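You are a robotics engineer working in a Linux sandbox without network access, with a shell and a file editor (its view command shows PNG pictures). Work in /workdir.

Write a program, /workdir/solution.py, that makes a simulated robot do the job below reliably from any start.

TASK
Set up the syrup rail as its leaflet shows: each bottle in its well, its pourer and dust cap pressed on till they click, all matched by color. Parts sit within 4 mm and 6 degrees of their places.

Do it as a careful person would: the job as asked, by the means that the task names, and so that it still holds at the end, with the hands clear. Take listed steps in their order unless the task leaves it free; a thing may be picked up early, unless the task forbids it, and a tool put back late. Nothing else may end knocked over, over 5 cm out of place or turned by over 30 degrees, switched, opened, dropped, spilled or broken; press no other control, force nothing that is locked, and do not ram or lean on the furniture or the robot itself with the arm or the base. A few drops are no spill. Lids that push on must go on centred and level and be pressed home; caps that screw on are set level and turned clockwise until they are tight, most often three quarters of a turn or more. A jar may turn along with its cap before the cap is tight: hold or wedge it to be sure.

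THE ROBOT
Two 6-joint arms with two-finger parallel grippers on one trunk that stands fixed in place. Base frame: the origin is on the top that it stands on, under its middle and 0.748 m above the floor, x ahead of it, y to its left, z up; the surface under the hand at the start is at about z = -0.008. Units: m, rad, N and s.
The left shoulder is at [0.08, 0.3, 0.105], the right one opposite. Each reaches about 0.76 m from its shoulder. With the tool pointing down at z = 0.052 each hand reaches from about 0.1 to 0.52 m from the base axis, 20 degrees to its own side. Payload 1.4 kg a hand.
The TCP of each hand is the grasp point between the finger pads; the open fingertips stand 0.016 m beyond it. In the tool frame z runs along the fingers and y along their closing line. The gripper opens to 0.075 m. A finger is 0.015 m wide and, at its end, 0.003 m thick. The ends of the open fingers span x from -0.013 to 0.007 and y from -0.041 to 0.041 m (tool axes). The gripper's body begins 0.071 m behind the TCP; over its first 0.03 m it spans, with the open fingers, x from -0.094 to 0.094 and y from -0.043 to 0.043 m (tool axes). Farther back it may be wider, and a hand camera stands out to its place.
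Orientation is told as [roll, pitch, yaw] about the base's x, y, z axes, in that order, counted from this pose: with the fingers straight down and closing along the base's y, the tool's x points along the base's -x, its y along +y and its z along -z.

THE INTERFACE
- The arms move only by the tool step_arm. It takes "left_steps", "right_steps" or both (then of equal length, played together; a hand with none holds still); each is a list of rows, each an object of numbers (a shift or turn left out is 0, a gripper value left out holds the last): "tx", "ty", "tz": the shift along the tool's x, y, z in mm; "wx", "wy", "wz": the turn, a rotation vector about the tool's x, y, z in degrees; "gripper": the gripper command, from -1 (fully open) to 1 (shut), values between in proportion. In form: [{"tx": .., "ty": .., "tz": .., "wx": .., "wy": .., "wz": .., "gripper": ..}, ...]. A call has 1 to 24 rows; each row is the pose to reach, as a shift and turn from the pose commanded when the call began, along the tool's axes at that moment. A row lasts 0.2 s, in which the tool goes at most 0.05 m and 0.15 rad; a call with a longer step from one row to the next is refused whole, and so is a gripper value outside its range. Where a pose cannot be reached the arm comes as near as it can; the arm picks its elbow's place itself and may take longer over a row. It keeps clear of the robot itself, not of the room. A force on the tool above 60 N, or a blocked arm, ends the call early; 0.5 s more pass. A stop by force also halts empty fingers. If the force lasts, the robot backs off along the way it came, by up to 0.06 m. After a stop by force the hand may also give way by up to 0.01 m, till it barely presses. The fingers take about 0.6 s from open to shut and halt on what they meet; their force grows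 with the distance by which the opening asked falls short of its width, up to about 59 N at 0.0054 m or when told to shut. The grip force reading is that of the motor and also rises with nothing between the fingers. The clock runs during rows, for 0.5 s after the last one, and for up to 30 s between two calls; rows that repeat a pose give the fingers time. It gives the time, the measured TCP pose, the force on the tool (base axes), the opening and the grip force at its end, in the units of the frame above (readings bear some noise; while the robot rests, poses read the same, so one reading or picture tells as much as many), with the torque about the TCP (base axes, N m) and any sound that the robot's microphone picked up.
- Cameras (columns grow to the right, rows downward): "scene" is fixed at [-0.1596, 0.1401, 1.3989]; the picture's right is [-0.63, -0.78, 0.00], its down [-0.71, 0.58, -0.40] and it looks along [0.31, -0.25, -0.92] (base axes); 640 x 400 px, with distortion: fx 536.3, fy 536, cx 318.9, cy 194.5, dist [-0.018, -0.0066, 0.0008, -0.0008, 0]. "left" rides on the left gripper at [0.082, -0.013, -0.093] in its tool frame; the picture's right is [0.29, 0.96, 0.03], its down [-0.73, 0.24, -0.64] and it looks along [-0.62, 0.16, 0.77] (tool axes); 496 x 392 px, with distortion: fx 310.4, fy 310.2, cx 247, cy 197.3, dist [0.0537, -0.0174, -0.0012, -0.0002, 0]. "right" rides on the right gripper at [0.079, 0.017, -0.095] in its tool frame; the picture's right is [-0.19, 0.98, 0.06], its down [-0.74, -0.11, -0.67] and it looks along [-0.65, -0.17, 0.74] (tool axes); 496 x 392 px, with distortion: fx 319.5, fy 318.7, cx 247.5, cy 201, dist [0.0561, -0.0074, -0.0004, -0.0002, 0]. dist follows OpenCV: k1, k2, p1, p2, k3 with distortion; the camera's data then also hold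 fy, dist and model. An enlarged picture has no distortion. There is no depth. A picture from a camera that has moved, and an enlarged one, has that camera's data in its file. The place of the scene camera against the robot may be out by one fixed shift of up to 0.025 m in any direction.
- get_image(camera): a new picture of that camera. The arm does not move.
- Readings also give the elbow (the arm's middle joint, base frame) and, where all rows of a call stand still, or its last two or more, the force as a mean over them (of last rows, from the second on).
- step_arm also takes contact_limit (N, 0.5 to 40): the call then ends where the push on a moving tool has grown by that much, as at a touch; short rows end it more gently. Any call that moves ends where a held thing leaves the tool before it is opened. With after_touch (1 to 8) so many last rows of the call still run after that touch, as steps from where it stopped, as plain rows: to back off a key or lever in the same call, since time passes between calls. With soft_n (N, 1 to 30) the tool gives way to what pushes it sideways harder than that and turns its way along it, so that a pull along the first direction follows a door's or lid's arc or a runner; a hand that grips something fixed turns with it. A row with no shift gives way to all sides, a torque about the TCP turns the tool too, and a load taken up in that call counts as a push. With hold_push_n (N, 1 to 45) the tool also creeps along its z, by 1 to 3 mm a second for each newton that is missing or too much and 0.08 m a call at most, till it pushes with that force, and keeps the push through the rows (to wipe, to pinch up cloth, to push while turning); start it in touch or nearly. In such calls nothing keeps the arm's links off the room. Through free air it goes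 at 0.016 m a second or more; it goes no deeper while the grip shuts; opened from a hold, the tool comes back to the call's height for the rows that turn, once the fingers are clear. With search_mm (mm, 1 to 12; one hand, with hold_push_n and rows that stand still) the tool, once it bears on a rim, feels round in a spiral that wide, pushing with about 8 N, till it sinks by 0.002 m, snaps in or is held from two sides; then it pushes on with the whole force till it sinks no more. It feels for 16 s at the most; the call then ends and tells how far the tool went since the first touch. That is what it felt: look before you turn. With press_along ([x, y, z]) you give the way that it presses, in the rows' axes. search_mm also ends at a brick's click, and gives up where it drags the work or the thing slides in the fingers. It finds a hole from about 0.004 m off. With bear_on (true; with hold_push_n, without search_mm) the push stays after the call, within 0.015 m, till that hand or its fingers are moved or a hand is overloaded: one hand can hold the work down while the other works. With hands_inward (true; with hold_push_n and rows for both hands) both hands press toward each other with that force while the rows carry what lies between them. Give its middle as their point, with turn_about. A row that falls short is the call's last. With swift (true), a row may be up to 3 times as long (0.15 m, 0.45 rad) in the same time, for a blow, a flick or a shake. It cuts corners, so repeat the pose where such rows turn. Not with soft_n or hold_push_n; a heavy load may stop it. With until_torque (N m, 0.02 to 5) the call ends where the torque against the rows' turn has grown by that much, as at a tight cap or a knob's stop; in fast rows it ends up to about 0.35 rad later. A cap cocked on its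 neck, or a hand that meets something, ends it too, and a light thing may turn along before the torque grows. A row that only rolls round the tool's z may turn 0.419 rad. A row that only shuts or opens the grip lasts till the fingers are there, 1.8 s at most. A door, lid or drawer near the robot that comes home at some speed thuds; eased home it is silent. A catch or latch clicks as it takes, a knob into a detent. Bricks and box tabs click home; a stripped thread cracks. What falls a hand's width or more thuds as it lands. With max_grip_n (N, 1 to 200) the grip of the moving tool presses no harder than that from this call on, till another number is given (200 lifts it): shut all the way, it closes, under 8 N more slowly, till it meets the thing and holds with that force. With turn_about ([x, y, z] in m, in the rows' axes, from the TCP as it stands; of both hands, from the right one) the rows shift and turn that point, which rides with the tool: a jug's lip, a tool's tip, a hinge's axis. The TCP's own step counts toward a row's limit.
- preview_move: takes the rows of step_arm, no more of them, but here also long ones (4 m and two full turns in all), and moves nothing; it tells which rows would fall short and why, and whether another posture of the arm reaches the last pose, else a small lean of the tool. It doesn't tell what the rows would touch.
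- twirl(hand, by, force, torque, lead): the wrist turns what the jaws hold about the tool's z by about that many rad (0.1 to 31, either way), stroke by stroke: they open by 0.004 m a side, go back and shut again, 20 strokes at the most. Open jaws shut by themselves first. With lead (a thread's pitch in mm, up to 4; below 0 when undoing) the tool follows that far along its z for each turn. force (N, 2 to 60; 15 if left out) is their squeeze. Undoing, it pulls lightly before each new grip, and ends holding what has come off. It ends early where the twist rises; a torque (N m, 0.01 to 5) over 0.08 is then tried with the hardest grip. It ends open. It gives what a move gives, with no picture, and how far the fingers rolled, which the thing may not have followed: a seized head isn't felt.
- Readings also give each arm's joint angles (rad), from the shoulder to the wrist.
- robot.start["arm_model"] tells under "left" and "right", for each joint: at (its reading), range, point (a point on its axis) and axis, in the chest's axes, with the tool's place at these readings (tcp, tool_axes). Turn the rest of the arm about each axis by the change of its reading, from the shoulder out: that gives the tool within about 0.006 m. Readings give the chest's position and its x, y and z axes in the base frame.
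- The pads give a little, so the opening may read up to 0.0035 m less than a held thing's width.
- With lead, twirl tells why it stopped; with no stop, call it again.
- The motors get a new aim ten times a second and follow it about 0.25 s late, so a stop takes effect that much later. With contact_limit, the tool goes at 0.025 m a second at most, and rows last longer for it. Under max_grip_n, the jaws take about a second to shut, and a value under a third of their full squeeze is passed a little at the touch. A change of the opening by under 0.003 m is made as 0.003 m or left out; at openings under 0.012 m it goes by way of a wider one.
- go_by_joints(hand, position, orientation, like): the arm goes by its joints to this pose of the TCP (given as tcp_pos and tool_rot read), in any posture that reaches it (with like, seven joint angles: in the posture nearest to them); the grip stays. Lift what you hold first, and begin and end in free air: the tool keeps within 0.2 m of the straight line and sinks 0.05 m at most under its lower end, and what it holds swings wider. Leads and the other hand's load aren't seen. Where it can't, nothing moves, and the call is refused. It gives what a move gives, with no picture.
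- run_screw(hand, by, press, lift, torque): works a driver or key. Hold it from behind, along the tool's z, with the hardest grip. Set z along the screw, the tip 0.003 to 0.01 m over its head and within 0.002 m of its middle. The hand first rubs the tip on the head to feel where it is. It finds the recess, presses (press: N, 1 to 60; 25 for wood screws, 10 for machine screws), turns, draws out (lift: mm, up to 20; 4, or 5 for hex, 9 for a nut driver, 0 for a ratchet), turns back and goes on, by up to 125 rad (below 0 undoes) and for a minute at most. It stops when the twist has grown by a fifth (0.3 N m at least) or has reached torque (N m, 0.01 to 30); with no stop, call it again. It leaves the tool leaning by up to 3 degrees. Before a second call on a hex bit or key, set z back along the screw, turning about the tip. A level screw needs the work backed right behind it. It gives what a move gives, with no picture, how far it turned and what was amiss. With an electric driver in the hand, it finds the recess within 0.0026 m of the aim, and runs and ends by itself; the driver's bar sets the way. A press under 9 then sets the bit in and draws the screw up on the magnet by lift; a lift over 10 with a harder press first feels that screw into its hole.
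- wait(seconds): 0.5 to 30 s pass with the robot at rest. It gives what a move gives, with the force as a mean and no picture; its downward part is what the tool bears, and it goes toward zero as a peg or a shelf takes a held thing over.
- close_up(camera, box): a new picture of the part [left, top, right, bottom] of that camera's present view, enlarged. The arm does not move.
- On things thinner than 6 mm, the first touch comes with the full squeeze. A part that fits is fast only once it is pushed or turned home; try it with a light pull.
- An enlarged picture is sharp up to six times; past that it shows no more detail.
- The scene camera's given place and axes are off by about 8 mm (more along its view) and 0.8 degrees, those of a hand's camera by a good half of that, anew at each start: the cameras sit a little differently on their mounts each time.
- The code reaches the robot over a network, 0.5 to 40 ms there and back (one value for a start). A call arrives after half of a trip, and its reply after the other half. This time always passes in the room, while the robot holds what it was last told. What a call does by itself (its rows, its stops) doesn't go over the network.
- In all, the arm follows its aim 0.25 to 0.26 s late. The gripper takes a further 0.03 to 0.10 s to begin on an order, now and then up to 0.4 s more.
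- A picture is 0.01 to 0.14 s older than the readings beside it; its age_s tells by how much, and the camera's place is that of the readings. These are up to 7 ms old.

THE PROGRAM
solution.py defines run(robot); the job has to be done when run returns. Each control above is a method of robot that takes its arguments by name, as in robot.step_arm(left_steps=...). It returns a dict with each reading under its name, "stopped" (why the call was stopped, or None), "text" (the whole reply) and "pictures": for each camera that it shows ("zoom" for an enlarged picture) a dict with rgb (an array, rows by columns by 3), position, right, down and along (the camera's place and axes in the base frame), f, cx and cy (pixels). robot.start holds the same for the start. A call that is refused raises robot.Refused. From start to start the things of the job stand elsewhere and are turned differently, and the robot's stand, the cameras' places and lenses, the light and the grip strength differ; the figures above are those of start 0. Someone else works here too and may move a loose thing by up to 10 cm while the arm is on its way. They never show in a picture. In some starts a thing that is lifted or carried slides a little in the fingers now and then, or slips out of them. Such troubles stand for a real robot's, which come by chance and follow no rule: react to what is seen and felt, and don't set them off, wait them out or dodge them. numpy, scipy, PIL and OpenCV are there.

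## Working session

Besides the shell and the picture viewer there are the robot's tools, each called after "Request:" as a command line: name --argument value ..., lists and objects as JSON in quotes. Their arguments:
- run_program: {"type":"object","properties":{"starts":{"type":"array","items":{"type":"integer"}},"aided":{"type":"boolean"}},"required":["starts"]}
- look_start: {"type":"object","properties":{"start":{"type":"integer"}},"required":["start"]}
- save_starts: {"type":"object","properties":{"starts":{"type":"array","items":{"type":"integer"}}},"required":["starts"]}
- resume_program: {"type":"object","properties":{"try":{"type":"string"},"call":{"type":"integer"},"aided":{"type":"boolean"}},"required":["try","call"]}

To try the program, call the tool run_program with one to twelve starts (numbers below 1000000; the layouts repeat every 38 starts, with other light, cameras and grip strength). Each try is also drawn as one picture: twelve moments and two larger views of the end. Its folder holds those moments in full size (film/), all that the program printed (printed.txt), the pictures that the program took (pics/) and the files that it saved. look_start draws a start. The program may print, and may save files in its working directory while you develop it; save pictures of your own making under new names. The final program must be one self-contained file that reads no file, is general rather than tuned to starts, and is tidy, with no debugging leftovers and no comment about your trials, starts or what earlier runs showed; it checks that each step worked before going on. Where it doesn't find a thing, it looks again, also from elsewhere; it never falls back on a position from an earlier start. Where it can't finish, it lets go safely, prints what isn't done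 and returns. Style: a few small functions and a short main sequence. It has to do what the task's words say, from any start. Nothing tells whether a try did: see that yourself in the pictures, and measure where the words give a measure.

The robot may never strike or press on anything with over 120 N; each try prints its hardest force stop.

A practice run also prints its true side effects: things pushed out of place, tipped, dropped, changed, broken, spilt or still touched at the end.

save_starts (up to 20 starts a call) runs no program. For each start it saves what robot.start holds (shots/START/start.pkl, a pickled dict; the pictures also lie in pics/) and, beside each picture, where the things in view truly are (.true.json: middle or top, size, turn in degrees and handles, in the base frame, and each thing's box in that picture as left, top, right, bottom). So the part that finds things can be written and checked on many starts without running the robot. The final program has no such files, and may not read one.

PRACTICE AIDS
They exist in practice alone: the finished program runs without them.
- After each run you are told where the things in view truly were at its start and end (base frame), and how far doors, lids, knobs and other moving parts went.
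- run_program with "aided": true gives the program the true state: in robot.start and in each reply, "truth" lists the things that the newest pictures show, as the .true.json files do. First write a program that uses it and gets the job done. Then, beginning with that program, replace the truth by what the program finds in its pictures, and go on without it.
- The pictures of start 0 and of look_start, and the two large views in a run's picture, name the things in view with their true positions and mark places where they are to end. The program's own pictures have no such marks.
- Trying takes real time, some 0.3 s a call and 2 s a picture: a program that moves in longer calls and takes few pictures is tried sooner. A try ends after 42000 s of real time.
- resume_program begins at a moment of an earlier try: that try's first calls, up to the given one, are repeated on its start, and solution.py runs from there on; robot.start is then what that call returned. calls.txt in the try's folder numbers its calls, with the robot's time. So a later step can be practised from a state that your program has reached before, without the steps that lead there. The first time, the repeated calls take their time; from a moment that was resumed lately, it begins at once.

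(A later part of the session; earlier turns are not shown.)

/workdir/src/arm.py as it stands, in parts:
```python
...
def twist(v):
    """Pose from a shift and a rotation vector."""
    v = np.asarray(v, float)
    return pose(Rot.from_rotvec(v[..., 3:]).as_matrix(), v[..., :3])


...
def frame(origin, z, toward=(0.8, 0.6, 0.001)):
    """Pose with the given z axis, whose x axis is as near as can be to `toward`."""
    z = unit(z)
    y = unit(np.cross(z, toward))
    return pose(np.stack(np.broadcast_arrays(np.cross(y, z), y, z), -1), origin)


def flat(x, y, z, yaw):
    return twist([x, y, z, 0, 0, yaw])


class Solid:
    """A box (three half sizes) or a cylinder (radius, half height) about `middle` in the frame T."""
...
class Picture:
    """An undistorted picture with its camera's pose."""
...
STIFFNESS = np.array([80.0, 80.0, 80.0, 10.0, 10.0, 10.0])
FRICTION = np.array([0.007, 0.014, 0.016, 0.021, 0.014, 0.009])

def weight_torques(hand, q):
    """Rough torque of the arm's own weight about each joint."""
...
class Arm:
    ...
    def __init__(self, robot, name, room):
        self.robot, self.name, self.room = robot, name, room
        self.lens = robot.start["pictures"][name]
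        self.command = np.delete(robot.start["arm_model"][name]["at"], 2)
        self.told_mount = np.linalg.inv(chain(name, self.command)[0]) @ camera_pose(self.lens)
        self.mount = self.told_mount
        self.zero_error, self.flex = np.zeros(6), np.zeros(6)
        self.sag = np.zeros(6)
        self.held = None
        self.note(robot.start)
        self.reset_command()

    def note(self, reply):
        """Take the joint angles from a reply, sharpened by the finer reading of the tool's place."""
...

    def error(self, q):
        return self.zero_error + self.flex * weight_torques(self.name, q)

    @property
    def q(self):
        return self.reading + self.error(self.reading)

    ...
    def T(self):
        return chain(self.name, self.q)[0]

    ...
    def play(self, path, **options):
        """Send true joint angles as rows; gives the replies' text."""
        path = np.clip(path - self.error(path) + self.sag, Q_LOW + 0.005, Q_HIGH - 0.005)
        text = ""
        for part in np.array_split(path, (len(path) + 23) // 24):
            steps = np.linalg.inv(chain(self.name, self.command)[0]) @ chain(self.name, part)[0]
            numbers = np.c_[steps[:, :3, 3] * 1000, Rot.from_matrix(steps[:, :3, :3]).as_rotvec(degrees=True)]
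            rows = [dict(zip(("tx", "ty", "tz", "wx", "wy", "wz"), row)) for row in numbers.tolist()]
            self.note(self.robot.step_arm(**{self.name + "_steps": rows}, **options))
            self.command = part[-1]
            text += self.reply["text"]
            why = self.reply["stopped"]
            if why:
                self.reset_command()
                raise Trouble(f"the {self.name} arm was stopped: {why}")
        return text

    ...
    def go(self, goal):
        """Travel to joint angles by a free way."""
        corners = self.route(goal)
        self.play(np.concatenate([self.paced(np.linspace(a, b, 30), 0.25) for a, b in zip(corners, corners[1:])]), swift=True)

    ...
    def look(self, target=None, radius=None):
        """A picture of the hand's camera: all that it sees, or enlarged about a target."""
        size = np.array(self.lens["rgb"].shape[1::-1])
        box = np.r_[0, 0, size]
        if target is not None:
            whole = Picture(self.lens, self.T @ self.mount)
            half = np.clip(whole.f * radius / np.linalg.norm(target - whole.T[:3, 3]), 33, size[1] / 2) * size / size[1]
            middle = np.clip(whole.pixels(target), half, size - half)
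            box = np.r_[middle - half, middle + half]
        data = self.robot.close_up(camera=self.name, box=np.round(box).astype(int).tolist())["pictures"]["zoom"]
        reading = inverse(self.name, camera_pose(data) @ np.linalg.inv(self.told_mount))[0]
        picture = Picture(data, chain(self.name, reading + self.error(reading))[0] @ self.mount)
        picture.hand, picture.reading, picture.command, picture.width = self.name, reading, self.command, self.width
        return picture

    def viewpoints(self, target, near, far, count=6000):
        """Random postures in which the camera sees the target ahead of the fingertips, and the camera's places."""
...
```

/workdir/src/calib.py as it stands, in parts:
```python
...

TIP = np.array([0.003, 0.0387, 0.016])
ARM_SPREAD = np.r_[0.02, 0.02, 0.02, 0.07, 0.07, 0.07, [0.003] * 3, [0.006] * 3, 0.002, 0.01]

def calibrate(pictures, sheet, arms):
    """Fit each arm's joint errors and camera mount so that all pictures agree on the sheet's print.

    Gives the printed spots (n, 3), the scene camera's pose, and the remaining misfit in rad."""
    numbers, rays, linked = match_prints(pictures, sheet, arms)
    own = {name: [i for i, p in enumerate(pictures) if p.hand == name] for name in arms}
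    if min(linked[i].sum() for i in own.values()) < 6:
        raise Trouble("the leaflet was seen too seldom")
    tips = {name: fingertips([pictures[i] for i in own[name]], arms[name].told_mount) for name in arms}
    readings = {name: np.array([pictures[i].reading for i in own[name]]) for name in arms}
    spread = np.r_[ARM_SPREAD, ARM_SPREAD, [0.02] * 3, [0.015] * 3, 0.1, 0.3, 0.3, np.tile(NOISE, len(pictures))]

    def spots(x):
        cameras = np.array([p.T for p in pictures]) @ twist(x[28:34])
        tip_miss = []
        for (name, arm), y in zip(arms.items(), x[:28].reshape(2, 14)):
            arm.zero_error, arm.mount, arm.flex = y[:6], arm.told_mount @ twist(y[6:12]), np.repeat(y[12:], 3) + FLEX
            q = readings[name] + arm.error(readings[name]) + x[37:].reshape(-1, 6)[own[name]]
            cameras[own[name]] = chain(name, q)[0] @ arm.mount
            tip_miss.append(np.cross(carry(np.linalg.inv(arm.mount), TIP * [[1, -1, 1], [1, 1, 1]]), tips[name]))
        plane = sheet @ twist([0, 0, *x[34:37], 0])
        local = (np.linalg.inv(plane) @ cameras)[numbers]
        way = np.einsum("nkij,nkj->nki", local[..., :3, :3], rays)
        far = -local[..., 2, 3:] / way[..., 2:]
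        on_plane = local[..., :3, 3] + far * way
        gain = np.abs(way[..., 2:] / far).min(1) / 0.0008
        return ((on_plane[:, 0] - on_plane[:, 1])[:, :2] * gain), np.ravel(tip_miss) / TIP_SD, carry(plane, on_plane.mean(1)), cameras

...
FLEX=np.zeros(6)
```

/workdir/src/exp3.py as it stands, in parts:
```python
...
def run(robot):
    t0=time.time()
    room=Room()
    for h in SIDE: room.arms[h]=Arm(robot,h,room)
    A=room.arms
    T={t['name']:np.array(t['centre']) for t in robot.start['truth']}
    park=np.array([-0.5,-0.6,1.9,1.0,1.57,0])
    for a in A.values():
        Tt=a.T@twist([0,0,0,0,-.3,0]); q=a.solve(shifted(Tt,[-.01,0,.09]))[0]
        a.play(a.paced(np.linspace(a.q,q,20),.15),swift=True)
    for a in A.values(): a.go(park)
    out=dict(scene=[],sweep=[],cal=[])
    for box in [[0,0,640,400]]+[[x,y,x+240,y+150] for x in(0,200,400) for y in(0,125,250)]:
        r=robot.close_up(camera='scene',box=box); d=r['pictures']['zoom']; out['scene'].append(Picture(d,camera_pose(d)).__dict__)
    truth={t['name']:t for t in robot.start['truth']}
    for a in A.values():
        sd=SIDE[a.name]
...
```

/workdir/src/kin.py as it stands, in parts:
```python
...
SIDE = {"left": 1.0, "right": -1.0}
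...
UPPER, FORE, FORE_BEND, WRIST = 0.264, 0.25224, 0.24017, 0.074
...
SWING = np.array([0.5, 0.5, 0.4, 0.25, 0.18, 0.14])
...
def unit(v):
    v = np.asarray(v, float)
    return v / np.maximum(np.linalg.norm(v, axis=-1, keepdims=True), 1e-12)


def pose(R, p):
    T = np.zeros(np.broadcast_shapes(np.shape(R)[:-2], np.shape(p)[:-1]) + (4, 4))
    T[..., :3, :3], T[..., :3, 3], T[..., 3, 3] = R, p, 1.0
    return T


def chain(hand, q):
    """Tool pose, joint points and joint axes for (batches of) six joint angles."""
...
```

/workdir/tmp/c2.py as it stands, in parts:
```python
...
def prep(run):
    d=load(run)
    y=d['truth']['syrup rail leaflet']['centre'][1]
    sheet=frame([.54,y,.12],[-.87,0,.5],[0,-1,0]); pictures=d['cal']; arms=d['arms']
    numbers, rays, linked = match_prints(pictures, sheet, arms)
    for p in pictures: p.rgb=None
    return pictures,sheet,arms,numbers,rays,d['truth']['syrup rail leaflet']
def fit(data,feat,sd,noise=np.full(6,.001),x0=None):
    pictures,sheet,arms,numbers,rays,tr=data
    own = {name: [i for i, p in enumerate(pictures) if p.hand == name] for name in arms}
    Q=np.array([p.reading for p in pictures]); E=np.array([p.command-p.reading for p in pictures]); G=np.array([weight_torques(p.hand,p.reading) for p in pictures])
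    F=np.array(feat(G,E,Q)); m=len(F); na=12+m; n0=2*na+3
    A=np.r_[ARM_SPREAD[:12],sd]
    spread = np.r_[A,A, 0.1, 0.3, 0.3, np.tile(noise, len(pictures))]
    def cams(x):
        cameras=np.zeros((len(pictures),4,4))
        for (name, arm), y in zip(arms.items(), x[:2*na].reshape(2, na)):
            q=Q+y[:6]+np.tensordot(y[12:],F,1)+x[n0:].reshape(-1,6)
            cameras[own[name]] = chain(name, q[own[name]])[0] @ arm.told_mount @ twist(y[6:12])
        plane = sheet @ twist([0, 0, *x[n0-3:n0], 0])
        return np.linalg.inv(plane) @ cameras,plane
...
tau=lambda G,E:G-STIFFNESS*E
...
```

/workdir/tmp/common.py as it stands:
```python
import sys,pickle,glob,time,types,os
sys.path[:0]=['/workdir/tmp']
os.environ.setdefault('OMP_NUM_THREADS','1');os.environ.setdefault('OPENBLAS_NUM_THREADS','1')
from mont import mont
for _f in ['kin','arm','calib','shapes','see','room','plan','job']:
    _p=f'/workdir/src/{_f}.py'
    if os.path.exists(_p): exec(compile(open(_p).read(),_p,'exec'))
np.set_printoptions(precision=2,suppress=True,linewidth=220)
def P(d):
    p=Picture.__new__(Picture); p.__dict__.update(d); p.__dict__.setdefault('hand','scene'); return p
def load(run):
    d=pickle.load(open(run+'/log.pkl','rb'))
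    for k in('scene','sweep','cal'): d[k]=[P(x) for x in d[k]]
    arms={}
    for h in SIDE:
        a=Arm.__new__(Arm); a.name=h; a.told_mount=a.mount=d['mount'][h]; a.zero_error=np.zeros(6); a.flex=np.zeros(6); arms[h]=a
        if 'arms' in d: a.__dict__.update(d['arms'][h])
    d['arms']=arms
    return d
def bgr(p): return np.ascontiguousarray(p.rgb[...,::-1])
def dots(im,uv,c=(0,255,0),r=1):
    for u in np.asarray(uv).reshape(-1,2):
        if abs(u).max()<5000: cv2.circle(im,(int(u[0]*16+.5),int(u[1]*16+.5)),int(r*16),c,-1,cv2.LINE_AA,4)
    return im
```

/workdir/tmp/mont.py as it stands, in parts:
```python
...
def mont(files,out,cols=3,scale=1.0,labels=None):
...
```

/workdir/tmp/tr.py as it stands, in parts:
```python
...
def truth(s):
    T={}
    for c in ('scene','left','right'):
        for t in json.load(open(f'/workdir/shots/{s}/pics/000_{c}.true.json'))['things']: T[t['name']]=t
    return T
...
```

```bash
cd /workdir; cat > tmp/c4.py <<'E'
from c2 import *
base=lambda G,E,Q:[tau(G,E)*big,tau(G,E)*sm,np.tanh(tau(G,E)/.2)]
for run in sys.argv[1:]:
    data=list(prep(run)); print(run); r0=data[4].copy(); num=data[3]
    print(np.bincount(num.ravel())//30)
    for h in(0,1):
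      for f in(.995,1,1.005):
        r=r0.copy(); r[...,2]*=np.where(num//16==h,f,1); data[4]=unit(r)
        c,y,n,yl=fit(data,base,[.002,.01,.004]); print(h,f,'%.0f'%c,n.std(0)*1e3,abs(n).max().round(4),yl,y[:,12:].ravel()*1e3)
    data[4]=r0
    c,y,n,yl=fit(data,base,[.002,.01,.004],np.full(6,.01)); print('loose %.0f'%c,n.std(0)*1e3,yl,np.abs(n).max(1).round(3)*1e3)
d=load('runs/008_start16'); mont([bgr(d['cal'][i]) for i in(16,23,24,31)],'tmp/a.png',4)
E
python3 tmp/c4.py runs/008_*
```

```text
runs/008_start16
[ 7  8  8  7  7  9  7 11  7  7  7  7  7  9 10  8  9  7 11  7 10 10  7 11  9  8  8 12  7  8  7  7]
0 0.995 7597 [2.25 2.16 1.63 2.49 1.29 1.87] 0.0106 [ 1.79 31.02] [ 0.86  5.3   2.54  0.59 -0.63  0.27]
0 1 7519 [2.3  2.18 1.63 2.55 1.28 1.83] 0.011 [ 1.78 31.02] [ 0.84  4.97  2.59  0.57 -0.52  0.13]
0 1.005 7588 [2.35 2.23 1.65 2.65 1.31 1.82] 0.0115 [ 1.77 31.02] [ 0.81  4.66  2.65  0.55 -0.4  -0.  ]
1 0.995 7736 [2.39 2.15 1.74 2.6  1.3  1.9 ] 0.0113 [ 1.72 30.99] [ 0.89  4.62  2.61  0.52 -0.39  0.07]
1 1 7519 [2.3  2.18 1.63 2.55 1.28 1.83] 0.011 [ 1.78 31.02] [ 0.84  4.97  2.59  0.57 -0.52  0.13]
1 1.005 7526 [2.21 2.22 1.57 2.53 1.28 1.81] 0.0107 [ 1.84 31.04] [ 0.78  5.32  2.57  0.62 -0.64  0.19]
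loose 7095 [5.79 4.11 3.48 4.56 3.64 5.25] [ 1.75 30.71] [ 5.  5.  5.  4.  3.  4.  2.  2.  1.  4.  3.  6.  3.  3.  3.  6. 13.  4.  6.  4.  4.  8.  4. 18. 21.  5.  3. 11.  7.  5. 10. 10.]
runs/008_start20
[ 9  9  9  8  9  8  7  8  9  7  8  9  7  8 10  7  8 12  8  7  7  9 10  8 10  7  8 10  7  9  7  7]
0 0.995 6654 [0.91 1.04 0.57 0.7  0.81 0.78] 0.0024 [ 0.44 31.12] [0.65 5.46 2.71 0.84 3.12 1.75]
0 1 6496 [0.83 0.98 0.51 0.6  0.64 0.73] 0.0024 [ 0.42 31.15] [0.69 5.24 2.52 0.83 3.3  1.74]
0 1.005 6532 [0.79 1.   0.54 0.67 0.6  0.74] 0.0024 [ 0.39 31.18] [0.73 5.03 2.32 0.82 3.49 1.71]
1 0.995 6716 [0.85 1.05 0.55 0.63 0.73 0.78] 0.0026 [ 0.37 31.14] [0.79 5.25 2.52 0.76 3.51 1.84]
1 1 6496 [0.83 0.98 0.51 0.6  0.64 0.73] 0.0024 [ 0.42 31.15] [0.69 5.24 2.52 0.83 3.3  1.74]
1 1.005 6524 [0.86 0.96 0.57 0.71 0.65 0.75] 0.0023 [ 0.47 31.16] [0.59 5.23 2.52 0.91 3.12 1.62]
loose 6972 [1.36 2.65 2.68 1.79 1.65 1.66] [ 0.38 31.21] [2. 3. 2. 2. 4. 5. 3. 2. 3. 2. 2. 6. 5. 3. 1. 5. 2. 2. 3. 2. 4. 4. 3. 3. 1. 8. 1. 3. 2. 5. 7. 1.]
runs/008_start6
[ 7 10  8  7 11  9  8  7 11  7 11  9  7  7  8  9 10  7  7  7 10  8  9  8  7  9  7  7  7 11  9  7]
0 0.995 7220 [1.32 1.19 1.19 1.16 1.47 1.21] 0.0034 [ 0.07 30.8 ] [0.57 4.53 2.05 0.83 4.73 1.11]
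0 1 7044 [1.24 1.1  1.13 1.07 1.34 1.15] 0.0033 [ 0.03 30.79] [0.65 4.32 1.89 0.74 4.47 1.17]
0 1.005 7073 [1.21 1.07 1.1  1.03 1.28 1.13] 0.0033 [-0.01 30.78] [0.74 4.11 1.75 0.65 4.21 1.22]
1 0.995 7227 [1.27 1.16 1.18 1.16 1.41 1.18] 0.0033 [-0.   30.77] [0.73 4.48 1.94 0.64 4.36 1.34]
1 1 7044 [1.24 1.1  1.13 1.07 1.34 1.15] 0.0033 [ 0.03 30.79] [0.65 4.32 1.89 0.74 4.47 1.17]
1 1.005 7079 [1.24 1.14 1.12 1.06 1.29 1.17] 0.0033 [ 0.06 30.81] [0.58 4.14 1.85 0.84 4.56 1.01]
loose 7153 [1.97 3.41 6.95 3.65 3.06 2.42] [ 0.06 30.69] [ 4.  5.  6.  7.  4. 12.  6.  3. 12.  6.  3.  6. 10.  2. 12.  3.  3.  7.  8.  6. 13.  5.  7.  4.  7. 14.  8.  4.  4.  4. 10.  6.]
```

View /workdir/tmp/a.png

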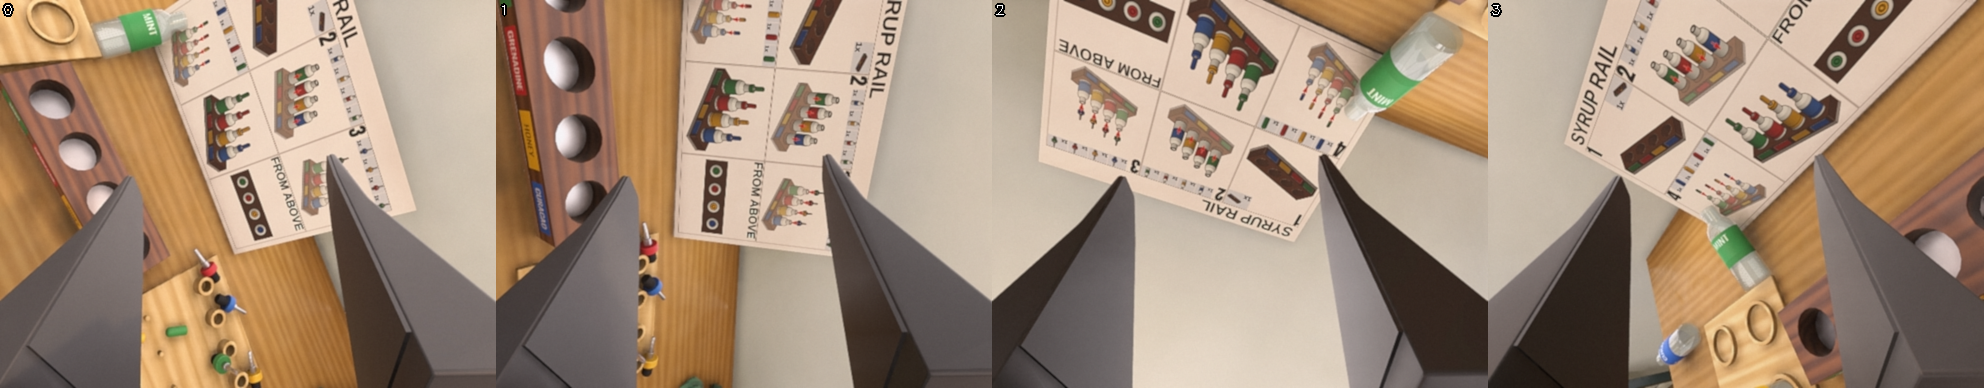

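```bash
cd /workdir; cat > tmp/c5.py <<'E'
import c2
from c2 import *
import inspect
src=inspect.getsource(c2.fit).replace("def fit(data,feat,sd,","def fit2(data,feat,sd,gsd,").replace("na=12+m;","na=12+m+36;").replace("A=np.r_[ARM_SPREAD[:12],sd]","A=np.r_[ARM_SPREAD[:12],sd,np.ravel(gsd)+1e-9]").replace("y[12:],F","y[12:-36],F").replace("chain(name, q[own[name]])[0] @","gen(name, q[own[name]],y[-36:].reshape(6,6)) @")
def gen(name,q,g):
    q0=np.array([0,0,np.pi/2+FORE_BEND,np.pi/2-FORE_BEND,np.pi/2,0]); T0,P,A=chain(name,q0); T=np.eye(4)
    for j in range(6):
        S=pose(np.eye(3),P[j]); T=T@S@twist(g[j])@twist(np.c_[np.zeros((len(q),3)),(q[:,j,None]-q0[j])*A[j]])@np.linalg.inv(S)
    return T@T0
exec(src)
base=lambda G,E,Q:[tau(G,E)*big,tau(G,E)*sm,np.tanh(tau(G,E)/.2)]
for run in sys.argv[1:]:
    data=list(prep(run)); print(run)
    for k in('none','base','len','all'):
        g=np.zeros((6,6))
        if k=='base': g[0]=[.01]*3+[.01,.01,0]
        if k=='len': g[1:,:3]=.003
        if k=='all': g[:]=[.003]*3+[.01]*3
        c,y,n,yl=fit2(data,base,[.002,.01,.004],g); print(k,'%.0f'%c,n.std(0)*1e3,abs(n).max().round(4),yl,y[:,12:15].ravel()*1e3)
        if k=='base': print(y[:,15:21]*1e3, np.degrees(y[:,:6]))
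        if k=='len': print(y[:,15:].reshape(2,6,6)[:,1:,:3].reshape(2,-1)*1e3)
E
python3 tmp/c5.py runs/008_*
```

```text
runs/008_start16
none 7519 [2.3  2.18 1.63 2.55 1.28 1.83] 0.011 [ 1.78 31.02] [ 0.84  4.97  2.59  0.57 -0.52  0.13]
base 7467 [2.19 2.05 1.55 2.35 1.22 1.72] 0.0103 [ 0.92 31.01] [0.87 3.64 2.18 0.68 2.04 0.9 ]
[[ 4.42 -0.28 -1.26 -0.27  4.12  0.  ]
 [-4.4   0.28  1.23  0.69 -4.19  0.  ]] [[-0.31 -0.28  0.18  2.3   2.31  0.03]
 [ 0.34  0.44  0.37 -2.32 -2.39 -1.7 ]]
len 7444 [2.22 2.06 1.41 2.22 1.3  1.76] 0.0081 [ 1.63 31.04] [ 0.79  4.92  2.36  1.48  2.01 -0.12]
[[-0.99 -0.05 -2.46 -0.52 -0.05  0.36  1.13 -0.05  0.03  0.47 -0.05 -0.61  0.47  0.63  0.44]
 [ 2.47  0.07  2.46  0.25  0.07 -1.82 -1.97  0.07 -0.08 -0.38  0.07 -0.29 -0.38 -0.17  0.3 ]]
all 7320 [1.87 1.83 0.96 2.17 0.99 1.42] 0.0081 [ 1.58 31.  ] [0.72 3.72 2.12 1.54 3.65 0.73]
runs/008_start20
none 6496 [0.83 0.98 0.51 0.6  0.64 0.73] 0.0024 [ 0.42 31.15] [0.69 5.24 2.52 0.83 3.3  1.74]
base 6496 [0.83 0.92 0.45 0.55 0.67 0.68] 0.0024 [-0.16 31.11] [0.65 4.   2.25 0.84 3.98 1.81]
[[ 2.47 -0.59  0.08 -0.32  1.96  0.  ]
 [-2.62  0.58  0.02 -0.97 -2.04  0.  ]] [[-0.1   0.13  0.27  1.41 -0.57 -4.44]
 [ 0.41  0.44 -0.28  0.43  1.05  3.99]]
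len 6525 [0.78 0.79 0.46 0.48 0.69 0.68] 0.0021 [ 0.41 31.14] [0.74 4.7  2.59 0.95 3.1  1.65]
[[ 0.87 -0.06  0.29 -0.04 -0.06  0.04 -0.01 -0.06 -0.07  0.17 -0.06  0.5   0.17  0.71 -0.18]
 [ 0.06 -0.03 -0.28  0.32 -0.03  0.02  0.71 -0.03  0.25  0.84 -0.03  0.2   0.84  0.33  2.27]]
all 6580 [0.64 0.79 0.44 0.41 0.63 0.52] 0.0022 [ 0.22 31.11] [0.61 2.47 2.73 0.97 3.79 1.78]
runs/008_start6
none 7044 [1.24 1.1  1.13 1.07 1.34 1.15] 0.0033 [ 0.03 30.79] [0.65 4.32 1.89 0.74 4.47 1.17]
base 6761 [1.08 0.86 0.56 0.64 1.02 1.17] 0.0044 [ 0.25 30.91] [0.83 5.27 1.64 0.95 5.25 1.02]
[[-1.9   2.84  0.14 -0.22 -0.18  0.  ]
 [ 1.62 -2.86  0.05 -5.17 -0.14 -0.  ]] [[-0.58  0.2  -0.21  2.44 -2.17 -4.32]
 [-0.13  0.32 -0.35  3.61 -1.85  4.19]]
len 6802 [1.1  0.81 0.6  0.62 1.03 1.23] 0.0044 [ 0.03 30.88] [0.78 5.22 2.07 0.53 4.86 1.38]
[[-0.41  0.04  0.58  0.49  0.04 -2.48 -1.98  0.04  0.45  0.06  0.04  1.31  0.06 -0.49 -0.55]
 [-1.77 -0.09 -0.57  0.93 -0.09 -1.54 -0.9  -0.09  0.52 -0.63 -0.09  0.78 -0.63  0.27  2.46]]
all 6808 [0.81 0.62 0.46 0.53 0.92 0.97] 0.0034 [ 0.15 30.8 ] [0.68 3.34 2.02 0.35 2.58 1.57]
```

```bash
cd /workdir; python3 - <<'E'
s=open('src/arm.py').read()
s=s.replace("self.zero_error, self.flex = np.zeros(6), np.zeros(6)\n        self.sag = np.zeros(6)","self.zero_error, self.give, self.sag = np.zeros(6), GIVE, np.zeros(6)")
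s=s.replace('''    def error(self, q):
        return self.zero_error + self.flex * weight_torques(self.name, q)
''','''    def error(self, q, command):
        """True joint angles less the read ones: a zero error, and bending and play under the load."""
        load = weight_torques(self.name, q) - STIFFNESS * (command - q)
        return self.zero_error + np.repeat(self.give[:2], 3) * load + self.give[2] * np.tanh(load / 0.2)
''')
s=s.replace("self.error(self.reading)","self.error(self.reading, self.command)").replace("path = np.clip(path - self.error(path) + self.sag,","rough = path - self.zero_error\n        path = np.clip(path - self.error(rough, rough + self.sag) + self.sag,").replace("self.error(reading)","self.error(reading, self.command)")
s=s.replace("FRICTION = np","GIVE = np.array([0.0008, 0.0045, 0.002])\nFRICTION = np")
open('src/arm.py','w').write(s)
s=open('src/calib.py').read()
s=s.replace("[0.006] * 3, 0.002, 0.01]","[0.006] * 3, 0.4 * GIVE]").replace("x[28:34]","x[30:36]").replace("x[:28].reshape(2, 14)","x[:30].reshape(2, 15)").replace("arm.flex = y[:6], arm.told_mount @ twist(y[6:12]), np.repeat(y[12:], 3) + FLEX","arm.give = y[:6], arm.told_mount @ twist(y[6:12]), GIVE + y[12:]").replace("x[37:]","x[39:]").replace("x[34:37]","x[36:39]").replace("(37, t)","(39, t)")
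s=s.replace("np.array([pictures[i].reading for i in own[name]]) for","np.array([[pictures[i].reading, pictures[i].command] for i in own[name]]).swapaxes(0, 1) for").replace("q = readings[name] + arm.error(readings[name])","q = readings[name][0] + arm.error(*readings[name])").replace("TIP = np.array([0.003, 0.0387, 0.016])","TIP = np.array([0.0046, 0.0391, 0.016])")
open('src/calib.py','w').write(s)
s=open('tmp/common.py').read().replace("a.flex=np.zeros(6)","a.give=GIVE")
open('tmp/common.py','w').write(s)
s=open('src/exp3.py').read()
i=s.index("    for a in A.values():\n        sd=")
s=s[:i]+'''
    yl=T.get('syrup rail leaflet',T['syrup rail'])[1]
    for a in A.values():
        aim=np.array([.54,yl,.115])
        q,e=a.viewpoints(aim,.22,.5,30000); ok=(unit(e-aim)@[-.87,0,.5]>.6); q=q[ok]
        sel=[0]
        while len(sel)<22: sel.append(np.argmax(np.linalg.norm((q[:,None]-q[sel])*[1,1,1,1,1,.5],axis=-1).min(1)))
        q=list(q[sel]); print(ok.sum())
        while q:
            g=q.pop(int(np.argmin([np.abs(x-a.q).max() for x in q]))); a.go(g)
            a.note(robot.wait(seconds=1.0))
            out['cal'].append(a.look())
            if len(q)%8==0: truth.update({t['name']:t for t in robot.get_image(camera=a.name)['truth']})
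        a.go(park)
    d=out['scene'][0]; sc=Picture.__new__(Picture); sc.__dict__.update(d); sc.hand='scene'
    pts,cam,m=calibrate([sc]+out['cal'],frame([.54,yl,.12],[-.87,0,.5],[0,-1,0]),A)
    out['cal']=[p.__dict__ for p in out['cal']]; out['scam']=cam; out['pts']=pts
    def pic(a,*k):
        a.note(robot.wait(seconds=.5)); return a.look(*k).__dict__
    for a in A.values():
        sd=SIDE[a.name]
        for x,y in[(.15,.58),(.42,.58),(.55,.3),(.28,.33),(.42,.05),(.17,.05)]:
            p=np.array([x,y*sd,0]); q,e=a.viewpoints(p,.33,.45,20000)
            if not len(q): continue
            k=np.argmin(-unit(e-p)[:,2]*2+np.abs(q-a.q)@SWING*.5); a.go(q[k]); out['sweep'].append(pic(a))
            truth.update({t['name']:t for t in robot.get_image(camera=a.name)['truth']})
        a.go(park)
    L=truth['syrup rail leaflet']; F=flat(*L['centre'][:2],0,np.radians(L['yaw']+90))
    room.fixed=[Solid(np.eye(4),[.6,0,0],[.52,1.5,.065]),Solid(F@twist([-.095,0,0,0,.54,0]),[.1,0,.15],[.1,.21,.16])]+room.fixed[3:]
    for n,t in truth.items():
        if n.endswith('bottle'): room.fixed.append(Solid(np.eye(4),t['centre'],[.03,.08]))
        if n=='green t-shirt': room.fixed.append(Solid(np.eye(4),t['centre'],[.15,.1]))
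    out['close']=[]
    for a in A.values():
        for n,t in truth.items():
            k=n.split()[-1]
            if k not in (('bottle','rail') if a.name=='left' else('pourer','cap','rail')): continue
            p=np.array(t['centre']); near,far,rad={'bottle':(.22,.35,.08),'rail':(.28,.42,.2),'pourer':(.16,.26,.042),'cap':(.16,.26,.03)}[k]
            q,e=a.viewpoints(p,near,far,12000); b=unit(e-p)
            if not len(q): continue
            want=.65 if t['tilt']<20 and k!='rail' else .95
            k0=np.argmin(abs(b[:,2]-want)*2+np.abs(q-a.q)@SWING*.5)
            k1=np.argmin(abs(b[:,2]-want)*1+abs(np.arccos(np.clip(b@b[k0],-1,1))-.7)*2+np.abs(q-q[k0])@SWING*.5)
            for k in(k0,k1):
                try: a.go(q[k]); out['close'].append(dict(pic(a,p,rad),name=n))
                except Trouble as ex: print(ex)
        a.go(park)
    out.update(truth=truth,start=robot.start,mount={h:a.told_mount for h,a in A.items()},arms={h:dict(mount=a.mount,zero_error=a.zero_error,give=a.give) for h,a in A.items()})
    pickle.dump(out,open('log.pkl','wb'))
    print(time.time()-t0,time.process_time(),' '*3000)
'''
open('src/exp3.py','w').write(s)
E
cat src/kin.py src/arm.py src/calib.py src/exp3.py > solution.py
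```

```text
(no output)
```

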